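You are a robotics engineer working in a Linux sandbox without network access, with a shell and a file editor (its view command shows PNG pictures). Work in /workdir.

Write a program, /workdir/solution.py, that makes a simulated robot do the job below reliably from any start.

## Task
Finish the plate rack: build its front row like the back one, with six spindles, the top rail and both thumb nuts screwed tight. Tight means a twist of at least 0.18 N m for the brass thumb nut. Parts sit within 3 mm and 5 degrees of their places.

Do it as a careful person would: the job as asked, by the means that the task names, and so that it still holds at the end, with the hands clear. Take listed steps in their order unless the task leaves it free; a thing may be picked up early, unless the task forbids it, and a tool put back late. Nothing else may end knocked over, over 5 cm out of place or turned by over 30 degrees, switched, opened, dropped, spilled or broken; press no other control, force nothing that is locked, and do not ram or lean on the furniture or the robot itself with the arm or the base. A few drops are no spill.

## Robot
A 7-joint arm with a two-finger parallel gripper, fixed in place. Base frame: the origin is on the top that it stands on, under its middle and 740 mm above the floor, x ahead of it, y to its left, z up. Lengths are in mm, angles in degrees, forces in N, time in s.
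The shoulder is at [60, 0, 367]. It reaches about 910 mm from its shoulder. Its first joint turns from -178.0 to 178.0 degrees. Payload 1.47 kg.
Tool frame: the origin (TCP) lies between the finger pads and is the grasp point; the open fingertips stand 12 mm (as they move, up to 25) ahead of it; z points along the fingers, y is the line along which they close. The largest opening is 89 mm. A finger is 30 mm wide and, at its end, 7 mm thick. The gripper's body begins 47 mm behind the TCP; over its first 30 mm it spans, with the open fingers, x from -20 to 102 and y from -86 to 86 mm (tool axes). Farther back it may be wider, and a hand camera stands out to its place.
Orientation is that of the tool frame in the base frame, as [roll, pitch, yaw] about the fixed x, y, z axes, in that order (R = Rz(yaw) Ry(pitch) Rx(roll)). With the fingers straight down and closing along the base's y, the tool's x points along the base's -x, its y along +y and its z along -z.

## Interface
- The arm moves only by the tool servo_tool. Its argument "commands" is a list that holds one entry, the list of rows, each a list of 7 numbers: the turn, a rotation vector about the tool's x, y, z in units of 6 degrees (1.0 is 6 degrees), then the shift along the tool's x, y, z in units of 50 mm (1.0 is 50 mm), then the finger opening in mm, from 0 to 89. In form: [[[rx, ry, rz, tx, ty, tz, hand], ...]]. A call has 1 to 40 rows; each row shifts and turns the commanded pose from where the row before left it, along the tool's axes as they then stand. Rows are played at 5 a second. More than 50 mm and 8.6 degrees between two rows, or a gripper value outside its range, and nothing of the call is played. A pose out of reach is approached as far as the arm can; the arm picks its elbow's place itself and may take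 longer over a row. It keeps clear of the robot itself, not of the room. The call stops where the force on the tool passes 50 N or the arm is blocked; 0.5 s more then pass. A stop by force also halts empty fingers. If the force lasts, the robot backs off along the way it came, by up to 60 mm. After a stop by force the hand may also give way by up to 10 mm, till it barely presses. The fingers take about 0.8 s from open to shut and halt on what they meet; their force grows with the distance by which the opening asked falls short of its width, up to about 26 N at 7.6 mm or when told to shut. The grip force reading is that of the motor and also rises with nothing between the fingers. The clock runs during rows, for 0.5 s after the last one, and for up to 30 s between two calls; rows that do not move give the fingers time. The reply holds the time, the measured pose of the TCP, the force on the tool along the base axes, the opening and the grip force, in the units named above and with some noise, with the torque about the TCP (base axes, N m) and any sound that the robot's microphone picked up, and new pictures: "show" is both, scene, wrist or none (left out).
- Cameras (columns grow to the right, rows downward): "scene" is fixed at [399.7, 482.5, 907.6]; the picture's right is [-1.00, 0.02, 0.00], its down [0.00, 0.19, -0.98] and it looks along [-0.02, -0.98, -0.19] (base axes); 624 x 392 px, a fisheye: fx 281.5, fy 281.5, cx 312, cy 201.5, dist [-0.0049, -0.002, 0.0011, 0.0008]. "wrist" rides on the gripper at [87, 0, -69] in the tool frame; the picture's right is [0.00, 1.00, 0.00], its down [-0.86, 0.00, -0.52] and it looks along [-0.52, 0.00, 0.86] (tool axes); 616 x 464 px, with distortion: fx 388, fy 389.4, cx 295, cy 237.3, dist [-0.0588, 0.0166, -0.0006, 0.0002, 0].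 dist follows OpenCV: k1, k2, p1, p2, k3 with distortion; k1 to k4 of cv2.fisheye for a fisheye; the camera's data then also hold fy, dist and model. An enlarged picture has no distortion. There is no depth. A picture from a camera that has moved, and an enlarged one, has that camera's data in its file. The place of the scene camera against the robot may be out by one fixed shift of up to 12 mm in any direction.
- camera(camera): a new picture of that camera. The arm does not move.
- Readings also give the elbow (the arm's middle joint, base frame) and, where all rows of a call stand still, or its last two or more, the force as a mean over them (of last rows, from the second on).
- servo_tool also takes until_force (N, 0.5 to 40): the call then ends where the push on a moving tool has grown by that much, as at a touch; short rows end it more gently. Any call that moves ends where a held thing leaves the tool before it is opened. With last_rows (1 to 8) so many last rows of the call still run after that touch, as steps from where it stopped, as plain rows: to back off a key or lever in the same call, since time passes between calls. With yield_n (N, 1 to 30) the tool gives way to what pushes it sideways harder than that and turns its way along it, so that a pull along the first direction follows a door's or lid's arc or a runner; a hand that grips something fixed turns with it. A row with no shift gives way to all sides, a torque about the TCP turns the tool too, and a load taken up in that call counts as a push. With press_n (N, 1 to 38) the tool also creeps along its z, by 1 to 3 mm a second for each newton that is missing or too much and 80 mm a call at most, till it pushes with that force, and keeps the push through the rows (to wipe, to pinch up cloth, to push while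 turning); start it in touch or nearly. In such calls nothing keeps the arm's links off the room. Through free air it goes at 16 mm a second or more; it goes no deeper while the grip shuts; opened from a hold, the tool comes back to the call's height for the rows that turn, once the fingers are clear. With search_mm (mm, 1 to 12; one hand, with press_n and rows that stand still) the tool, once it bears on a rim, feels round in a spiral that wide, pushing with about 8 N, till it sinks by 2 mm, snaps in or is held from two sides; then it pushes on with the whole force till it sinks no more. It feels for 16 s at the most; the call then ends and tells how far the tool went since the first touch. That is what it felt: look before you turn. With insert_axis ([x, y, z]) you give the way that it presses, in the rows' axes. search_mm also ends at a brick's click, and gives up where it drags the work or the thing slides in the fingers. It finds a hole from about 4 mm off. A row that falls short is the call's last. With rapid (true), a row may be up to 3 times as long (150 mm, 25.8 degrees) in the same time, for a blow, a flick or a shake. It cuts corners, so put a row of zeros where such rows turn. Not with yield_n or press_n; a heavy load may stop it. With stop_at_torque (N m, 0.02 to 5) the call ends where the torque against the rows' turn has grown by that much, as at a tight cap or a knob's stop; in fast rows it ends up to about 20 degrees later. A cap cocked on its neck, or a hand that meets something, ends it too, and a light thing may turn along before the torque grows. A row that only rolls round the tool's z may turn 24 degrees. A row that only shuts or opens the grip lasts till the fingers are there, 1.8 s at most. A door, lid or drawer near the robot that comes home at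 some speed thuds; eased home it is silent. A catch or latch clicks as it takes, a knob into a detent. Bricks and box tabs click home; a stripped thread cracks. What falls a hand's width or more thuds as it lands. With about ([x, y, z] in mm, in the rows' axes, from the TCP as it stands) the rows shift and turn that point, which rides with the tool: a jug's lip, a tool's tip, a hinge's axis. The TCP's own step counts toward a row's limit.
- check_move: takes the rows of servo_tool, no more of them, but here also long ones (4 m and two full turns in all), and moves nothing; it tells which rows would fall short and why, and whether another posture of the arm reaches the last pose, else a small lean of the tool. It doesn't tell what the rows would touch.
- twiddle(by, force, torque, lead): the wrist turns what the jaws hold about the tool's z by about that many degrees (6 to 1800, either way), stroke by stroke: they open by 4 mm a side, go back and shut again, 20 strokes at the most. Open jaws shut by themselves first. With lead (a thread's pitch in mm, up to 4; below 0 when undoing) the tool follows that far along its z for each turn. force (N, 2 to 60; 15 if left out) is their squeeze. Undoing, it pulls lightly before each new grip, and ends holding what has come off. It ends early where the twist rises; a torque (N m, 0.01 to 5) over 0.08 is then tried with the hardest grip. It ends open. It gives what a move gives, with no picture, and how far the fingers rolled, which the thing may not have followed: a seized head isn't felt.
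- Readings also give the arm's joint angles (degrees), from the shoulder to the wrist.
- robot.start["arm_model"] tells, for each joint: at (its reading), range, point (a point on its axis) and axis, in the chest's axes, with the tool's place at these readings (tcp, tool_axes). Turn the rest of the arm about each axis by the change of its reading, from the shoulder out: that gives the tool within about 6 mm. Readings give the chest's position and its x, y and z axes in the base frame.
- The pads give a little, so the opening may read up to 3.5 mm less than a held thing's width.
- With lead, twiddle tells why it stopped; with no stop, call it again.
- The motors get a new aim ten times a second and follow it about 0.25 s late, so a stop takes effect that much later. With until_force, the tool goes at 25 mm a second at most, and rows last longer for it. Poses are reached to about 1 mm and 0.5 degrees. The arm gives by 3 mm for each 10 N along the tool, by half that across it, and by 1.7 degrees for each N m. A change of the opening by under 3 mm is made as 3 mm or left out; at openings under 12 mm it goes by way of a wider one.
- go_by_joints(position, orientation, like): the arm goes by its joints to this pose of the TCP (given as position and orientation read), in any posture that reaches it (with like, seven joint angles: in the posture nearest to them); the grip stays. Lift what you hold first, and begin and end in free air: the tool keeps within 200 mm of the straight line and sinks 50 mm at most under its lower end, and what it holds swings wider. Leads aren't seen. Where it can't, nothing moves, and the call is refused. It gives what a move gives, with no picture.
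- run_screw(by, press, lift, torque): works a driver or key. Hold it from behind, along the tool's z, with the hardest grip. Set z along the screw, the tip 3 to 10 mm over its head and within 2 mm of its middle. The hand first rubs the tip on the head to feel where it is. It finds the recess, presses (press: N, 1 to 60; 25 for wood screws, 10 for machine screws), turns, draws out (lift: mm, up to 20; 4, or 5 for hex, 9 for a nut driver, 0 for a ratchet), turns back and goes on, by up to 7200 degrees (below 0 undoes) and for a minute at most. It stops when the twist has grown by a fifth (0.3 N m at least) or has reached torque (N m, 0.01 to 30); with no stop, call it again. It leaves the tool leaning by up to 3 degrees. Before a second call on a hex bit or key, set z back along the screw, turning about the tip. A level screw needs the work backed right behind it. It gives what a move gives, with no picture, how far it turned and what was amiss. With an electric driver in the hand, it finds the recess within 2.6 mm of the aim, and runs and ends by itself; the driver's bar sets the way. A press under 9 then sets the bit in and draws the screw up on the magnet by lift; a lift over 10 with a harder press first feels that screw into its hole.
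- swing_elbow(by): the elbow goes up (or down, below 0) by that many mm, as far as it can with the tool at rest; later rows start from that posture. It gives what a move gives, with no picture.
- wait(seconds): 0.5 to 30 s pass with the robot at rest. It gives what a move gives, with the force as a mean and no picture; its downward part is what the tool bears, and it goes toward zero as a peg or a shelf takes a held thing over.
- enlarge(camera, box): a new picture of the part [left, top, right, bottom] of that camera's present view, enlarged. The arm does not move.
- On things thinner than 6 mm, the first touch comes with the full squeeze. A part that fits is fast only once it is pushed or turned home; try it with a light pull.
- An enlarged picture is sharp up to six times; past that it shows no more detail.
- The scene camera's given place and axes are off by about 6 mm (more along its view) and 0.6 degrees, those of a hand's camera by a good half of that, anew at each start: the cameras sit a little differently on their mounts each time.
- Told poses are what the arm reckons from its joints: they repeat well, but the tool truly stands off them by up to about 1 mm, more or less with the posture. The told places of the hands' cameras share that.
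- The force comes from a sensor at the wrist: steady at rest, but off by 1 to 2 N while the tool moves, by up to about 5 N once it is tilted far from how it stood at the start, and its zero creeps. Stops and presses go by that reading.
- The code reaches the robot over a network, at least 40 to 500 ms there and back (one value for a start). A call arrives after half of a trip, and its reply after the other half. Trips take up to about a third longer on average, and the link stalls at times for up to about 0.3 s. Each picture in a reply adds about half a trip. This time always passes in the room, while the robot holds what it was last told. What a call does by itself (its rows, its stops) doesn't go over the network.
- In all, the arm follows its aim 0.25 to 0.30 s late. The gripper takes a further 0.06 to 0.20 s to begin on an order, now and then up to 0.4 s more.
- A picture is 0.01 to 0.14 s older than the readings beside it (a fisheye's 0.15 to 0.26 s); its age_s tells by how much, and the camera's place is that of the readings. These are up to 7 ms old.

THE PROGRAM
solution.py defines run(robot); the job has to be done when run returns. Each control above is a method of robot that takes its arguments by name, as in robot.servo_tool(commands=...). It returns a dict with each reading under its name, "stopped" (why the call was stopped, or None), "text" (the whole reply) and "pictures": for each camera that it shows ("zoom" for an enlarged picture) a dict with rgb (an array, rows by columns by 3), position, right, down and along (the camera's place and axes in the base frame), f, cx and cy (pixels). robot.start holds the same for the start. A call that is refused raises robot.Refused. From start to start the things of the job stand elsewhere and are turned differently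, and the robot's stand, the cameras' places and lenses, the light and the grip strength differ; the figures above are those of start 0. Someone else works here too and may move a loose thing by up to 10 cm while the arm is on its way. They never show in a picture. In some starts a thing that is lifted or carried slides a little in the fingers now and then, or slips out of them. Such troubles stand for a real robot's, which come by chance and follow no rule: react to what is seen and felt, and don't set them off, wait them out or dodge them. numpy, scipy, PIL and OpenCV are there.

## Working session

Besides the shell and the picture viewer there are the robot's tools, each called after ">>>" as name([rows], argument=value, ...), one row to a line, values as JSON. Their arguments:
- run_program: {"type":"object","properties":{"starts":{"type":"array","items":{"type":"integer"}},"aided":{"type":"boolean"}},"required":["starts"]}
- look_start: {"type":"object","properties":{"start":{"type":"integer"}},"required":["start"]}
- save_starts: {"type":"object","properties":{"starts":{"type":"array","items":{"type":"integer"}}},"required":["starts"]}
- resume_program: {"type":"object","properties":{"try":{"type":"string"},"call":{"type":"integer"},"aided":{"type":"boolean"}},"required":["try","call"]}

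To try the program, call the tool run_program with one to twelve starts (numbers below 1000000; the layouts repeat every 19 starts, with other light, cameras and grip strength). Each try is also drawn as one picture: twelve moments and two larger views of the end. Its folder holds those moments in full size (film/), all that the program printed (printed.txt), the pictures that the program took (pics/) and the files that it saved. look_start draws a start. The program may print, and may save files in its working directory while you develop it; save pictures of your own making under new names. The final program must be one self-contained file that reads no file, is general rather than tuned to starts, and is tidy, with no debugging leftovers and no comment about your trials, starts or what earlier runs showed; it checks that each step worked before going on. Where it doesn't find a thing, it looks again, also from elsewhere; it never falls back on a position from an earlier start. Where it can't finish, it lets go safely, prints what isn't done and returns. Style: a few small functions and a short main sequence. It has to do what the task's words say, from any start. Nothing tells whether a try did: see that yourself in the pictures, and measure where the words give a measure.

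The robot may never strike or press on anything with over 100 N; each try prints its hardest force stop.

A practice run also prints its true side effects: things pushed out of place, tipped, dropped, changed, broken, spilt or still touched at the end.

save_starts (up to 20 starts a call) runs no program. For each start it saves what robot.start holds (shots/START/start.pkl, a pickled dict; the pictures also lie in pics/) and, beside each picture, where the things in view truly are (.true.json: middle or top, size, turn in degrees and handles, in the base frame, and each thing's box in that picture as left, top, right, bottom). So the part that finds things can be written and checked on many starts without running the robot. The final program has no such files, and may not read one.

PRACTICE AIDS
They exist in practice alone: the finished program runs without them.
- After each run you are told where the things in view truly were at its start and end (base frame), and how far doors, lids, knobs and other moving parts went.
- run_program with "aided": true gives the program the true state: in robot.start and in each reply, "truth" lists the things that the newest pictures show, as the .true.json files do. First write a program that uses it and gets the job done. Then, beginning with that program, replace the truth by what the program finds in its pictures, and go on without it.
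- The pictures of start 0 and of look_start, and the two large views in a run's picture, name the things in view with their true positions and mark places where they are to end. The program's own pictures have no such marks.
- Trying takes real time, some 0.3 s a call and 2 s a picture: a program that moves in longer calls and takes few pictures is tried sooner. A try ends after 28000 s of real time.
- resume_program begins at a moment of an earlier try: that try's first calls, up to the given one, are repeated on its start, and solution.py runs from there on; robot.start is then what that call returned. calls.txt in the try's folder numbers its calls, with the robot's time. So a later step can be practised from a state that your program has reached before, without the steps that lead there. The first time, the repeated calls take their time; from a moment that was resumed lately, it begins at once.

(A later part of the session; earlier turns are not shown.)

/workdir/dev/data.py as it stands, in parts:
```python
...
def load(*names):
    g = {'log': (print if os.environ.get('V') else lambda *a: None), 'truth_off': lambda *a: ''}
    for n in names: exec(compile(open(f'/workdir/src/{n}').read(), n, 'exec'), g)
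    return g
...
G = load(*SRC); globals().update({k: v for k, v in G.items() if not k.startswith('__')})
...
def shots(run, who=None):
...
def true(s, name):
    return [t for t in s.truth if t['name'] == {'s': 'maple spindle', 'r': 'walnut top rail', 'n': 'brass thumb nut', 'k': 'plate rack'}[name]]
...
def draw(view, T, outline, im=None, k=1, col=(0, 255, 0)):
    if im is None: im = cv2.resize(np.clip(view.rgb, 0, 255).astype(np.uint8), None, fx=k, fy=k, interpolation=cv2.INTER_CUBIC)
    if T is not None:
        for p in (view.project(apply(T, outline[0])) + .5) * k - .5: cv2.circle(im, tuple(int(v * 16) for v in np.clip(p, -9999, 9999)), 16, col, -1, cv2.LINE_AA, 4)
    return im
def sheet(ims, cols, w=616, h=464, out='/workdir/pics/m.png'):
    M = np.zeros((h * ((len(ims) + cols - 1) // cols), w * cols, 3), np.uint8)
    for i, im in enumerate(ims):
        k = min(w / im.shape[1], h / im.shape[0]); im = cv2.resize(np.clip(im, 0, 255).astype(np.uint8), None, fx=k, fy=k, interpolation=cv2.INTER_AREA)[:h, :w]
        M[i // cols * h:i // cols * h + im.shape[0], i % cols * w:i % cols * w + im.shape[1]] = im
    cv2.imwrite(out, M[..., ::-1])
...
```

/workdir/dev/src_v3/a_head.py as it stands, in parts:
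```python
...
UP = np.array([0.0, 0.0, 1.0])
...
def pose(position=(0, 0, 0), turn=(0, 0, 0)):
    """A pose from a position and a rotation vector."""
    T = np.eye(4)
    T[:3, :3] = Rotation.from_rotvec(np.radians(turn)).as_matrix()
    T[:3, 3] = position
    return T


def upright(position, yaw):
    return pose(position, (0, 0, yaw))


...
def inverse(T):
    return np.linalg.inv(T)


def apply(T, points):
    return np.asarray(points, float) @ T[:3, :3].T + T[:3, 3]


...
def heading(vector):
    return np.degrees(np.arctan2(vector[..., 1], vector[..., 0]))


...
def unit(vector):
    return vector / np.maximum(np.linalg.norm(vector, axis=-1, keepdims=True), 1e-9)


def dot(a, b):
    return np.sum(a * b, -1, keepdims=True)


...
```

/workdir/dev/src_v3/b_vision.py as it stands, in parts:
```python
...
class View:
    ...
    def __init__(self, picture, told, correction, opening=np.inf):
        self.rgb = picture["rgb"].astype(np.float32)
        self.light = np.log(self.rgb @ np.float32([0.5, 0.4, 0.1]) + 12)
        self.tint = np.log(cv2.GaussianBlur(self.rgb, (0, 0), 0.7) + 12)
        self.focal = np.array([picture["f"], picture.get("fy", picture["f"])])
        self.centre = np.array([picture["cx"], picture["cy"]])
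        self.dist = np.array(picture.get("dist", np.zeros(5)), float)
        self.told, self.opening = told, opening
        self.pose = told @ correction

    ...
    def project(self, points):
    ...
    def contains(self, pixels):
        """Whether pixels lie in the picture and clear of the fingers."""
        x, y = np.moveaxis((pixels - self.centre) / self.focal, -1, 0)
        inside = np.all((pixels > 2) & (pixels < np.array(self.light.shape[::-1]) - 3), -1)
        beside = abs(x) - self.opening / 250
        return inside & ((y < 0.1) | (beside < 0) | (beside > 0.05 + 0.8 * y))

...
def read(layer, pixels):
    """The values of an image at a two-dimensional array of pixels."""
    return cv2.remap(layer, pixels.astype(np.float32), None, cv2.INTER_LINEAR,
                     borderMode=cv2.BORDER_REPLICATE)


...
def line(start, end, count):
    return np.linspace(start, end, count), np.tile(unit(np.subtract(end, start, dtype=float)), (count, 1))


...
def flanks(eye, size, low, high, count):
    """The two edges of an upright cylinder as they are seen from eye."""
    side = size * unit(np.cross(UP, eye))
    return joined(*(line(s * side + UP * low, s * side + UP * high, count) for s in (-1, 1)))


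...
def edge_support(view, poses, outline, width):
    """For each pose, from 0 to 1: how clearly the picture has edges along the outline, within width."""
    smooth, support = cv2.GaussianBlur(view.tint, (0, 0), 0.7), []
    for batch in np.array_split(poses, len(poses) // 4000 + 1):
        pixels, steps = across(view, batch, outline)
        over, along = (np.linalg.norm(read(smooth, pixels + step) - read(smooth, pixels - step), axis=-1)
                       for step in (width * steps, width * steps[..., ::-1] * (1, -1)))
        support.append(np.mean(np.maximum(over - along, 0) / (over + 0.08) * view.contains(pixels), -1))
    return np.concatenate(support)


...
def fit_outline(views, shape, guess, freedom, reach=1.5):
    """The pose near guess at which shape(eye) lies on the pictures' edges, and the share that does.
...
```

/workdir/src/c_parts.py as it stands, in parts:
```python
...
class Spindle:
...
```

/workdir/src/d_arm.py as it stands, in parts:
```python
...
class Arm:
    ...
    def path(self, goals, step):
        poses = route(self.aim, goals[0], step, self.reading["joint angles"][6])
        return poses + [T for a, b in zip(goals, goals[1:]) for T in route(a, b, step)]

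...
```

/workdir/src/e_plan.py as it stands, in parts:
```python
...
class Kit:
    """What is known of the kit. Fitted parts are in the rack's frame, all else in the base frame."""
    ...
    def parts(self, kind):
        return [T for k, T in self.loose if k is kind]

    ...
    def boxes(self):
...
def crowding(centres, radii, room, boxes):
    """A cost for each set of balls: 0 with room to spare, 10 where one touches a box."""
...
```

```bash
cd /workdir && cat > dev/finder.py <<'E'
# ---------------------------------------------------------------- finding parts that have fallen

def along(point, direction):
    """A pose at a point with its z along a direction and its y level."""
    return upright(point, heading(direction)) @ pose(turn=(0, np.degrees(np.arccos(np.clip(direction[2], -1, 1))), 0))


def strips(view):
    """Pairs of straight edges side by side: the plane midway between, and where a spindle would show so."""
    ends = cv2.createLineSegmentDetector().detect(cv2.normalize(view.light, None, 0, 255, cv2.NORM_MINMAX, cv2.CV_8U))[0]
    ends = np.reshape([] if ends is None else ends, (-1, 2, 2))
    ends = ends[(np.linalg.norm(ends[:, 1] - ends[:, 0], axis=1) > 22) & view.contains(ends).any(1)]
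    rays = unit(view.rays(ends)).reshape(-1, 2, 3)
    normals, lengths = unit(np.cross(rays[:, 0], rays[:, 1])), np.linalg.norm(rays[:, 0] - rays[:, 1], axis=1)
    short, long = np.nonzero(lengths[:, None] < lengths)
    middles = unit(rays.sum(1))
    widths, level = dot(middles[short], normals[long]), dot(normals[short], normals[long])
    good = ((abs(abs(widths[:, 0]) - 0.04) < 0.02) & (abs(level[:, 0]) > 0.99)
            & (np.linalg.norm(middles[short] - middles[long], axis=1) < lengths[long] / 2 + 0.03))
    places = view.eye + 12 / abs(widths + 1e-9) * (middles[short] - widths / 2 * normals[long])
    return unit(normals[long] + level * normals[short])[good], places[good]


def rods(views):
    """A point and the direction of each rod that is as thick as a spindle in two views."""
    found = []
    for (a, (normals, places)), (b, (others, there)) in combinations([(v, strips(v)) for v in views], 2):
        stretch = dot(others, b.eye - a.eye) / (others @ (places - a.eye).T)
        points, ways = a.eye + stretch[..., None] * (places - a.eye), np.cross(others[:, None], normals)
        good = ((abs(stretch - 1) < 0.2) & (np.linalg.norm(ways, axis=-1) > 0.15)
                & (np.linalg.norm(np.cross(points - there[:, None], unit(ways)), axis=-1) < 80)
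                & (np.linalg.norm(points - there[:, None], axis=-1) < 150))
        found += zip(points[good], unit(ways[good]))
    return found


def find_spindles(views, boxes):
    """The spindles, however they lie, that are none of the known boxes."""
    guesses, steps = [], np.arange(-190, 191, 2.0)
    for point, way in rods(views):
        if crowding(point[None], 0, 3, boxes) > 0:
            continue
        poses = along(point, way * np.sign(way[2] + 1e-9)) @ [pose(UP * step) for step in steps]
        eyes = [apply(inverse(poses[0]), view.eye) for view in views]
        sides = np.sort([np.minimum(*(edge_support(view, poses, (side[k:k + 1] for side in flanks(eye, 6, 0, 0, 1)), 1.2) for k in (0, 1)))
                         for view, eye in zip(views, eyes)], 0)[-3:].mean(0)
        score = np.convolve(sides, np.r_[-np.ones(9), np.ones(86), -np.ones(9)], "valid") / 86
        guesses.append((score.max(), poses[np.argmax(score) + 9]))
    fits = []
    for score, guess in sorted(guesses, key=lambda g: -g[0]):
        if len(fits) < 8 and score > 0.15 and all(np.linalg.norm(apply(guess, UP * 86) - apply(f[0], UP * 86)) > 8 for f in fits):
            fits.append((*fit_outline(views, Spindle.outline, guess, (3, 3, 5, 2, 2, 0.01), 2.5), score))
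    return fits, len(guesses)
E
sed -i 's/(side\[k:k + 1\] for side in flanks(eye, 6, 0, 0, 1))/[side[k:k + 1] for side in flanks(eye, 6, 0, 1, 1)]/' dev/finder.py
python - <<'E'
def sub(f,a,b):
    s=open(f).read(); assert s.count(a)==1,(f,a,s.count(a)); open(f,'w').write(s.replace(a,b))
b='/workdir/src/b_vision.py'
sub(b,'''        self.focal = np''','''        self.smooth = cv2.GaussianBlur(self.tint, (0, 0), 0.7)
        self.focal = np''')
sub(b,"    smooth, support = cv2.GaussianBlur(view.tint, (0, 0), 0.7), []\n","    support = []\n")
sub(b,"read(smooth, pixels + step) - read(smooth, pixels - step)","read(view.smooth, pixels + step) - read(view.smooth, pixels - step)")
E
cat > dev/t40.py <<'E'
import sys; sys.path.insert(0,'dev')
from data import *
exec(open('dev/finder.py').read(),G) if os.path.exists('dev/finder.py') else None; globals().update(G)
def live(v):
    if isinstance(v, str) and v[:1] == '@': return G[v[1:]]
    if isinstance(v, (list, tuple)): return type(v)(live(x) for x in v)
    if isinstance(v, dict): return {live(a): live(b) for a, b in v.items()}
    return v
def surveys(pat='runs/025*'):
    for run in sorted(glob.glob(pat)):
        D=pickle.load(open(run+'/calls.pkl','rb')); S=shots(run,['wide_survey'])
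        for i in range(0,len(S),6):
            st=[c for c in D['calls'] if c['n']==S[i].n][0]['kit']; kit=Kit(st['rack']); vars(kit).update(live(st))
            yield run,i//6,S[i:i+6],kit
def things(S,k):
    out={}
    for s in S:
        for t in true(s,k): out[tuple(t['centre'])]=t
    return list(out.values())
if __name__=='__main__':
  for run,i,S,kit in surveys():
    if i>1: continue
    V=[s.load() for s in S]; t0=time.time(); R=inverse(kit.rack)
    known=[apply(kit.rack@T,UP*86) for k,T in kit.fitted if k is Spindle]+[apply(T,UP*86) for T in kit.parts(Spindle)]
    odd=[t for t in things(S,'s') if min(np.linalg.norm(t['centre']-k) for k in known)>8]
    fits,n=find_spindles(V,kit.boxes())
    print(run[-2:],i,n,round(time.time()-t0,1),[(apply(R,t['centre']).round().tolist(),t['tilt']) for t in odd])
    for T,sh,sc in fits[:4]:
        c=apply(T,UP*86); e=min([t['centre']-c for t in odd],key=np.linalg.norm)
        print('    ',round(sc,2),round(sh,2),('OK',e.round(1).tolist()) if np.linalg.norm(e)<12 else (apply(R,c).round().tolist(),(R@T)[:3,2].round(1).tolist()))
E
python dev/t40.py
```

```text
t0 0 183 1.4 [([-128.0, 22.0, 28.0], 90)]
     0.65 0.62 ('OK', [0.5, -0.1, 0.8])
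     0.49 0.46 ('OK', [-2.1, 9.8, -5.1])
     0.44 0.36 ([-423.0, 117.0, 1.0], [-1.0, -0.0, 0.0])
     0.38 0.25 ([-57.0, -75.0, 72.0], [-0.0, 0.1, 1.0])
t0 1 583 3.6 [([-128.0, 22.0, 28.0], 90), ([117.0, -5.0, 28.0], 90)]
     0.68 0.57 ('OK', [0.2, -0.9, 0.4])
     0.59 0.29 ([292.0, -87.0, 29.0], [-0.0, -1.0, 0.0])
     0.58 0.33 ([286.0, -87.0, 67.0], [0.0, 1.0, -0.0])
     0.58 0.32 ([286.0, -97.0, 68.0], [-0.0, -1.0, 0.0])
13 0 62 0.8 [([-197.0, -59.0, 5.0], 90)]
     0.81 0.8 ('OK', [0.1, -1.6, -1.2])
     0.77 0.67 ('OK', [-0.1, -1.8, -5.7])
     0.7 0.58 ('OK', [-0.8, -1.9, -11.6])
     0.47 0.33 ([-291.0, 93.0, 38.0], [0.1, -0.3, 0.9])
13 1 483 3.2 [([-197.0, -59.0, 5.0], 90), ([116.0, 4.0, 27.0], 90)]
     0.74 0.6 ('OK', [0.3, -0.9, -0.9])
     0.63 0.31 ([311.0, 12.0, -12.0], [0.0, 1.0, -0.0])
     0.62 0.3 ([300.0, 39.0, 38.0], [-0.0, 1.0, 0.1])
     0.52 0.26 ([303.0, -114.0, -5.0], [-0.0, -1.0, 0.0])
18 0 260 1.9 [([-204.0, 15.0, 86.0], 2)]
     0.73 0.65 ('OK', [-1.8, 0.1, -1.1])
     0.53 0.33 ([-430.0, 148.0, -3.0], [-1.0, -0.0, 0.0])
     0.5 0.45 ([-205.0, 17.0, 73.0], [0.0, 0.0, 1.0])
     0.48 0.24 ([-386.0, 106.0, 77.0], [1.0, 0.0, -0.0])
18 1 137 1.3 [([-206.0, 13.0, 86.0], 0), ([128.0, 32.0, 28.0], 90)]
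     0.61 0.49 ('OK', [-0.9, 1.2, 5.6])
     0.46 0.49 ('OK', [-0.7, 2.3, -5.0])
     0.46 0.33 ([171.0, 36.0, 27.0], [-1.0, -0.1, 0.0])
     0.43 0.33 ([185.0, 34.0, 19.0], [-0.3, 0.1, 0.9])
t2 0 266 1.9 [([-346.0, -2.0, -9.0], 90)]
     0.56 0.3 ([-346.0, -49.0, 9.0], [0.1, 1.0, 0.0])
     0.53 0.28 ([-272.0, -10.0, 121.0], [0.1, -0.9, 0.3])
     0.51 0.21 ([-272.0, 4.0, 119.0], [0.1, -1.0, 0.3])
     0.5 0.29 ([-343.0, -52.0, 35.0], [0.1, 0.9, 0.3])
23 0 81 0.9 [([-214.0, 20.0, 87.0], 0)]
     0.74 0.72 ('OK', [-1.0, -0.0, 0.0])
     0.33 0.27 ([-93.0, 79.0, 107.0], [-1.0, 0.0, -0.0])
     0.31 0.23 ([-218.0, 10.0, 185.0], [-0.0, -1.0, -0.0])
     0.3 0.26 ([-227.0, -69.0, 165.0], [0.3, 0.5, 0.8])
23 1 570 3.6 [([-214.0, 20.0, 87.0], 0), ([115.0, 4.0, 29.0], 90)]
     0.74 0.67 ('OK', [-0.3, -0.6, 1.0])
     0.6 0.34 ([310.0, -97.0, 1.0], [-0.0, -1.0, 0.1])
     0.6 0.32 ([309.0, -108.0, 5.0], [-0.0, -1.0, 0.1])
     0.53 0.49 ([405.0, -145.0, -12.0], [-1.0, 0.0, 0.0])
26 0 152 1.3 [([-123.0, -39.0, 28.0], 90)]
     0.63 0.38 ([-437.0, 90.0, -4.0], [-1.0, 0.1, 0.0])
     0.57 0.63 ('OK', [1.0, -0.0, -0.4])
     0.5 0.29 ([-295.0, -71.0, 20.0], [-0.0, -1.0, 0.1])
     0.43 0.21 ([-295.0, -3.0, 122.0], [0.0, -1.0, 0.1])
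26 1 312 2.3 [([-123.0, -38.0, 28.0], 90), ([123.0, 14.0, 28.0], 90)]
     0.64 0.56 ('OK', [1.0, 0.3, 0.8])
     0.58 0.28 ([75.0, 80.0, 179.0], [-1.0, 0.0, 0.0])
     0.53 0.36 ('OK', [2.2, 4.2, -3.1])
     0.48 0.32 ([307.0, -4.0, -2.0], [0.0, 1.0, 0.0])
t5 0 61 0.8 [([-205.0, 16.0, 86.0], 0)]
     0.77 0.79 ('OK', [-0.5, 0.1, -0.7])
     0.47 0.28 ([-219.0, 25.0, 117.0], [-0.0, 0.0, 1.0])
     0.43 0.34 ([-198.0, 27.0, 120.0], [0.0, 0.0, 1.0])
     0.4 0.34 ([-208.0, 132.0, -5.0], [-1.0, -0.0, 0.0])
t5 1 246 1.8 [([-205.0, 16.0, 86.0], 0), ([125.0, 13.0, 28.0], 90)]
     0.72 0.58 ('OK', [-0.8, 0.6, -0.6])
     0.62 0.35 ([80.0, 81.0, 171.0], [1.0, 0.0, 0.0])
     0.5 0.31 ([68.0, 81.0, 170.0], [-1.0, -0.0, 0.0])
     0.46 0.36 ([81.0, 82.0, 197.0], [0.1, 0.0, 1.0])
t8 0 197 1.5 [([-204.0, 10.0, 86.0], 1)]
     0.73 0.76 ('OK', [-0.4, -1.1, -0.6])
     0.54 0.46 ('OK', [-2.2, -1.0, 11.4])
     0.5 0.4 ([-419.0, 146.0, -9.0], [1.0, -0.0, 0.0])
     0.46 0.47 ([-204.0, 11.0, 66.0], [0.0, -0.0, 1.0])
t8 1 146 1.3 [([-203.0, 12.0, 86.0], 0), ([119.0, 8.0, 28.0], 90)]
     0.69 0.33 ([305.0, 39.0, -10.0], [-0.0, -1.0, -0.0])
     0.53 0.52 ('OK', [0.8, -0.7, 6.4])
     0.52 0.43 ('OK', [-2.3, 0.7, -7.8])
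     0.5 0.57 ([121.0, 11.0, 56.0], [-0.9, 0.0, 0.3])
```

```bash
cd /workdir && cat > dev/t41.py <<'E'
import sys; sys.path.insert(0,'dev')
from t40 import *
ims=[]
for run,i,S,kit in surveys():
    if (run[-2:],i) in (('t2',0),('t8',1)):
        print([apply(inverse(kit.rack),s.load().eye).round().tolist() for s in S]); ims+=[s.load().rgb for s in S]
sheet(ims,4,w=460,h=345)
E
rm -f pics/m.png; python dev/t41.py
```

```text
[[-102.0, 42.0, 421.0], [-254.0, 179.0, 416.0], [-378.0, 27.0, 417.0], [-215.0, -96.0, 420.0], [-282.0, 76.0, 408.0], [-225.0, 28.0, 420.0]]
[[310.0, -40.0, 421.0], [323.0, 61.0, 426.0], [150.0, 118.0, 425.0], [102.0, 31.0, 421.0], [241.0, 101.0, 411.0], [219.0, 37.0, 424.0]]
```

View /workdir/pics/m.png

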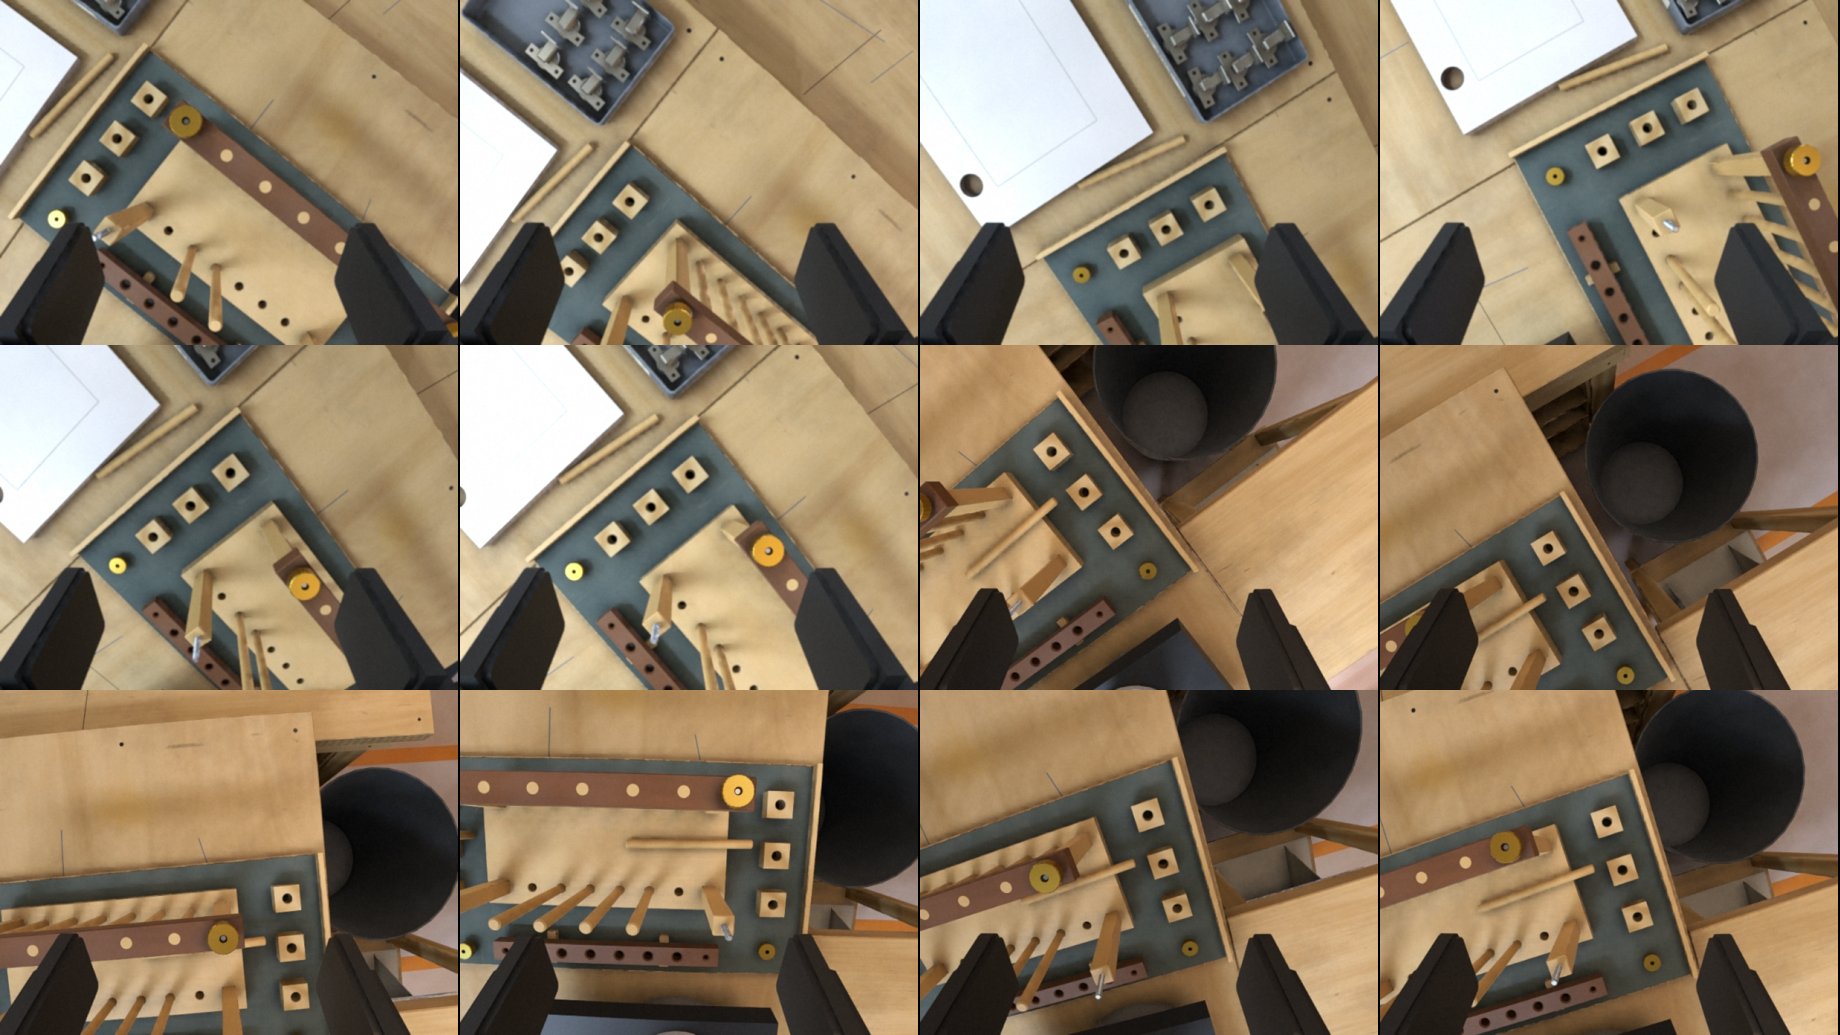

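```bash
cd /workdir && cat > dev/t41.py <<'E'
import sys; sys.path.insert(0,'dev')
from t40 import *
ims=[]
for run,i,S,kit in surveys():
    if (run[-2:],i) in (('t2',0),):
        V=[s.load() for s in S]; R=inverse(kit.rack)
        for p,w in rods(V):
            q=apply(R,p)
            if abs(q[0]+346)<15 and abs(q[1])<100: print(q,R[:3,:3]@w)
        for v in V[:4]:
            ends = cv2.createLineSegmentDetector().detect(cv2.normalize(v.light, None, 0, 255, cv2.NORM_MINMAX, cv2.CV_8U))[0].reshape(-1,2,2)
            im=draw(v,None,None,k=3)
            for a,b in ends:
                if np.linalg.norm(a-b)>15: cv2.line(im,tuple(int(x*3+1) for x in a),tuple(int(x*3+1) for x in b),(255,0,0),1)
            c=(v.project(apply(kit.rack,(-346,-2,-9)))*3).astype(int); x,y=np.clip(c-[300,225],0,None)
            ims.append(im[y:y+450,x:x+600])
sheet(ims,4,w=460,h=345)
E
rm -f pics/m.png; python dev/t41.py
```

```text
[-334.81   48.71  -95.27] [0.08 0.98 0.15]
[-342.39  -46.81 -112.4 ] [0.08 0.98 0.19]
[-346.19  -94.29 -120.48] [0.08 0.98 0.19]
[-338.37    3.79 -103.39] [0.08 0.99 0.11]
[-333.9    80.62  -41.43] [-0.1  -0.99 -0.09]
[-333.31   48.66  -91.95] [0.09 0.98 0.19]
[-342.38  -46.81 -112.37] [0.09 0.97 0.22]
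[-346.96  -94.72 -122.19] [0.09 0.97 0.22]
[-337.56    3.92 -101.58] [0.1  0.98 0.15]
[-359.69   49.44 -150.3 ] [0.13 0.95 0.28]
[-357.88   49.39 -146.3 ] [0.15 0.94 0.31]
[-347.77   52.92  -50.35] [-0.18 -0.05 -0.98]
[-344.21   57.69  -32.69] [-0.17  0.07 -0.98]
[-338.06  -74.12 -198.34] [-0.06 -0.95 -0.32]
[-346.96  -78.06   23.96] [-0.14 -0.95 -0.27]
[-343.76  -34.21   11.34] [-0.11 -0.99 -0.01]
[-344.7   -78.37   30.74] [-0.11 -0.98 -0.18]
[-346.45  -78.13   25.5 ] [-0.13 -0.96 -0.24]
[-333.26   13.85   57.35] [0.11 0.98 0.19]
[-332.94   14.22   58.36] [0.13 0.95 0.27]
```

View /workdir/pics/m.png

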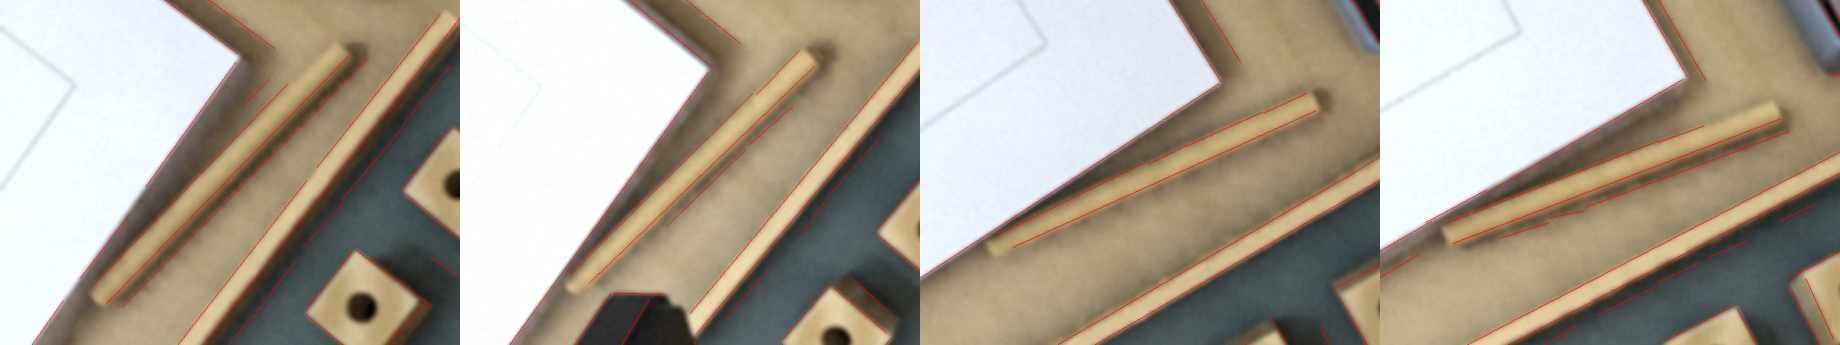

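```bash
cd /workdir; ls; ls src dev runs | head -120; wc -l src/*.py dev/*.py; cat dev/build.sh
```

```text
__pycache__
dev
pics
runs
shots
solution.py
src
start0
dev:
_resume.py
aided.py
base.py
build.sh
c_old.py
calls.py
cam.py
data.py
dbg.py
ends.py
exp_drop.py
exp_held.py
exp_probe.py
exp_reach.py
finder.py
lg.sh
mont.py
moved.py
old.py
resume.py
show.py
src_v1
src_v2
src_v3
t1.py
t10.py
t11.py
t12.py
t13.py
t14.py
t15.py
t16.py
t17.py
t18.py
t19.py
t2.py
t20.py
t21.py
t22.py
t23.py
t3.py
t30.py
t31.py
t32.py
t33.py
t34.py
t35.py
t36.py
t37.py
t38.py
t4.py
t40.py
t41.py
t5.py
t6.py
t7.py
t8.py
t9.py
top.pkl
vis.py

runs:
002_start1
003_start6
004_start6
005_start6
006_start6
007_start7
008_start5
009_start0
009_start13
009_start8
009_start9
010_start6
011_start6
012_start6
013_start8
014_start6
015_start0
015_start11
015_start13
015_start17
015_start18
015_start4
015_start8
015_start9
016_start0
016_start1
016_start18
016_start2
016_start3
016_start9
017_start12
017_start16
017_start5
017_start7
018_start19
018_start20
018_start21
018_start27
018_start34
018_start37
019_start27
020_start27
021_start22
021_start23
021_start24
021_start25
022_start26
022_start28
022_start29
022_start30
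023_start30
024_start31
024_start32
024_start33
024_start35
024_start36
024_start38
   119 src/a_head.py
   282 src/b_vision.py
   177 src/c_parts.py
   138 src/d_arm.py
   183 src/e_plan.py
    90 src/f_steps.py
   146 src/g_handling.py
    64 src/i_job.py
     5 dev/_resume.py
    39 dev/aided.py
    70 dev/base.py
    76 dev/c_old.py
     5 dev/calls.py
    15 dev/cam.py
    42 dev/data.py
   116 dev/dbg.py
     6 dev/ends.py
    47 dev/exp_drop.py
    39 dev/exp_held.py
    30 dev/exp_probe.py
    24 dev/exp_reach.py
    53 dev/finder.py
     9 dev/mont.py
    17 dev/moved.py
    12 dev/old.py
     8 dev/resume.py
     7 dev/show.py
    20 dev/t1.py
    10 dev/t10.py
    18 dev/t11.py
    19 dev/t12.py
    22 dev/t13.py
    33 dev/t14.py
    26 dev/t15.py
    10 dev/t16.py
    10 dev/t17.py
    21 dev/t18.py
    22 dev/t19.py
    13 dev/t2.py
    17 dev/t20.py
    18 dev/t21.py
    20 dev/t22.py
    24 dev/t23.py
    11 dev/t3.py
    22 dev/t30.py
    31 dev/t31.py
    10 dev/t32.py
    33 dev/t33.py
    25 dev/t34.py
    15 dev/t35.py
    14 dev/t36.py
    10 dev/t37.py
     7 dev/t38.py
    29 dev/t4.py
    30 dev/t40.py
    17 dev/t41.py
    18 dev/t5.py
    13 dev/t6.py
    21 dev/t7.py
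     5 dev/t8.py
    14 dev/t9.py
    92 dev/vis.py
  2539 total
#!/bin/sh
cd /workdir; cat src/*.py "$@" dev/dbg.py > solution.py; python -m py_compile solution.py && wc -l solution.py
```

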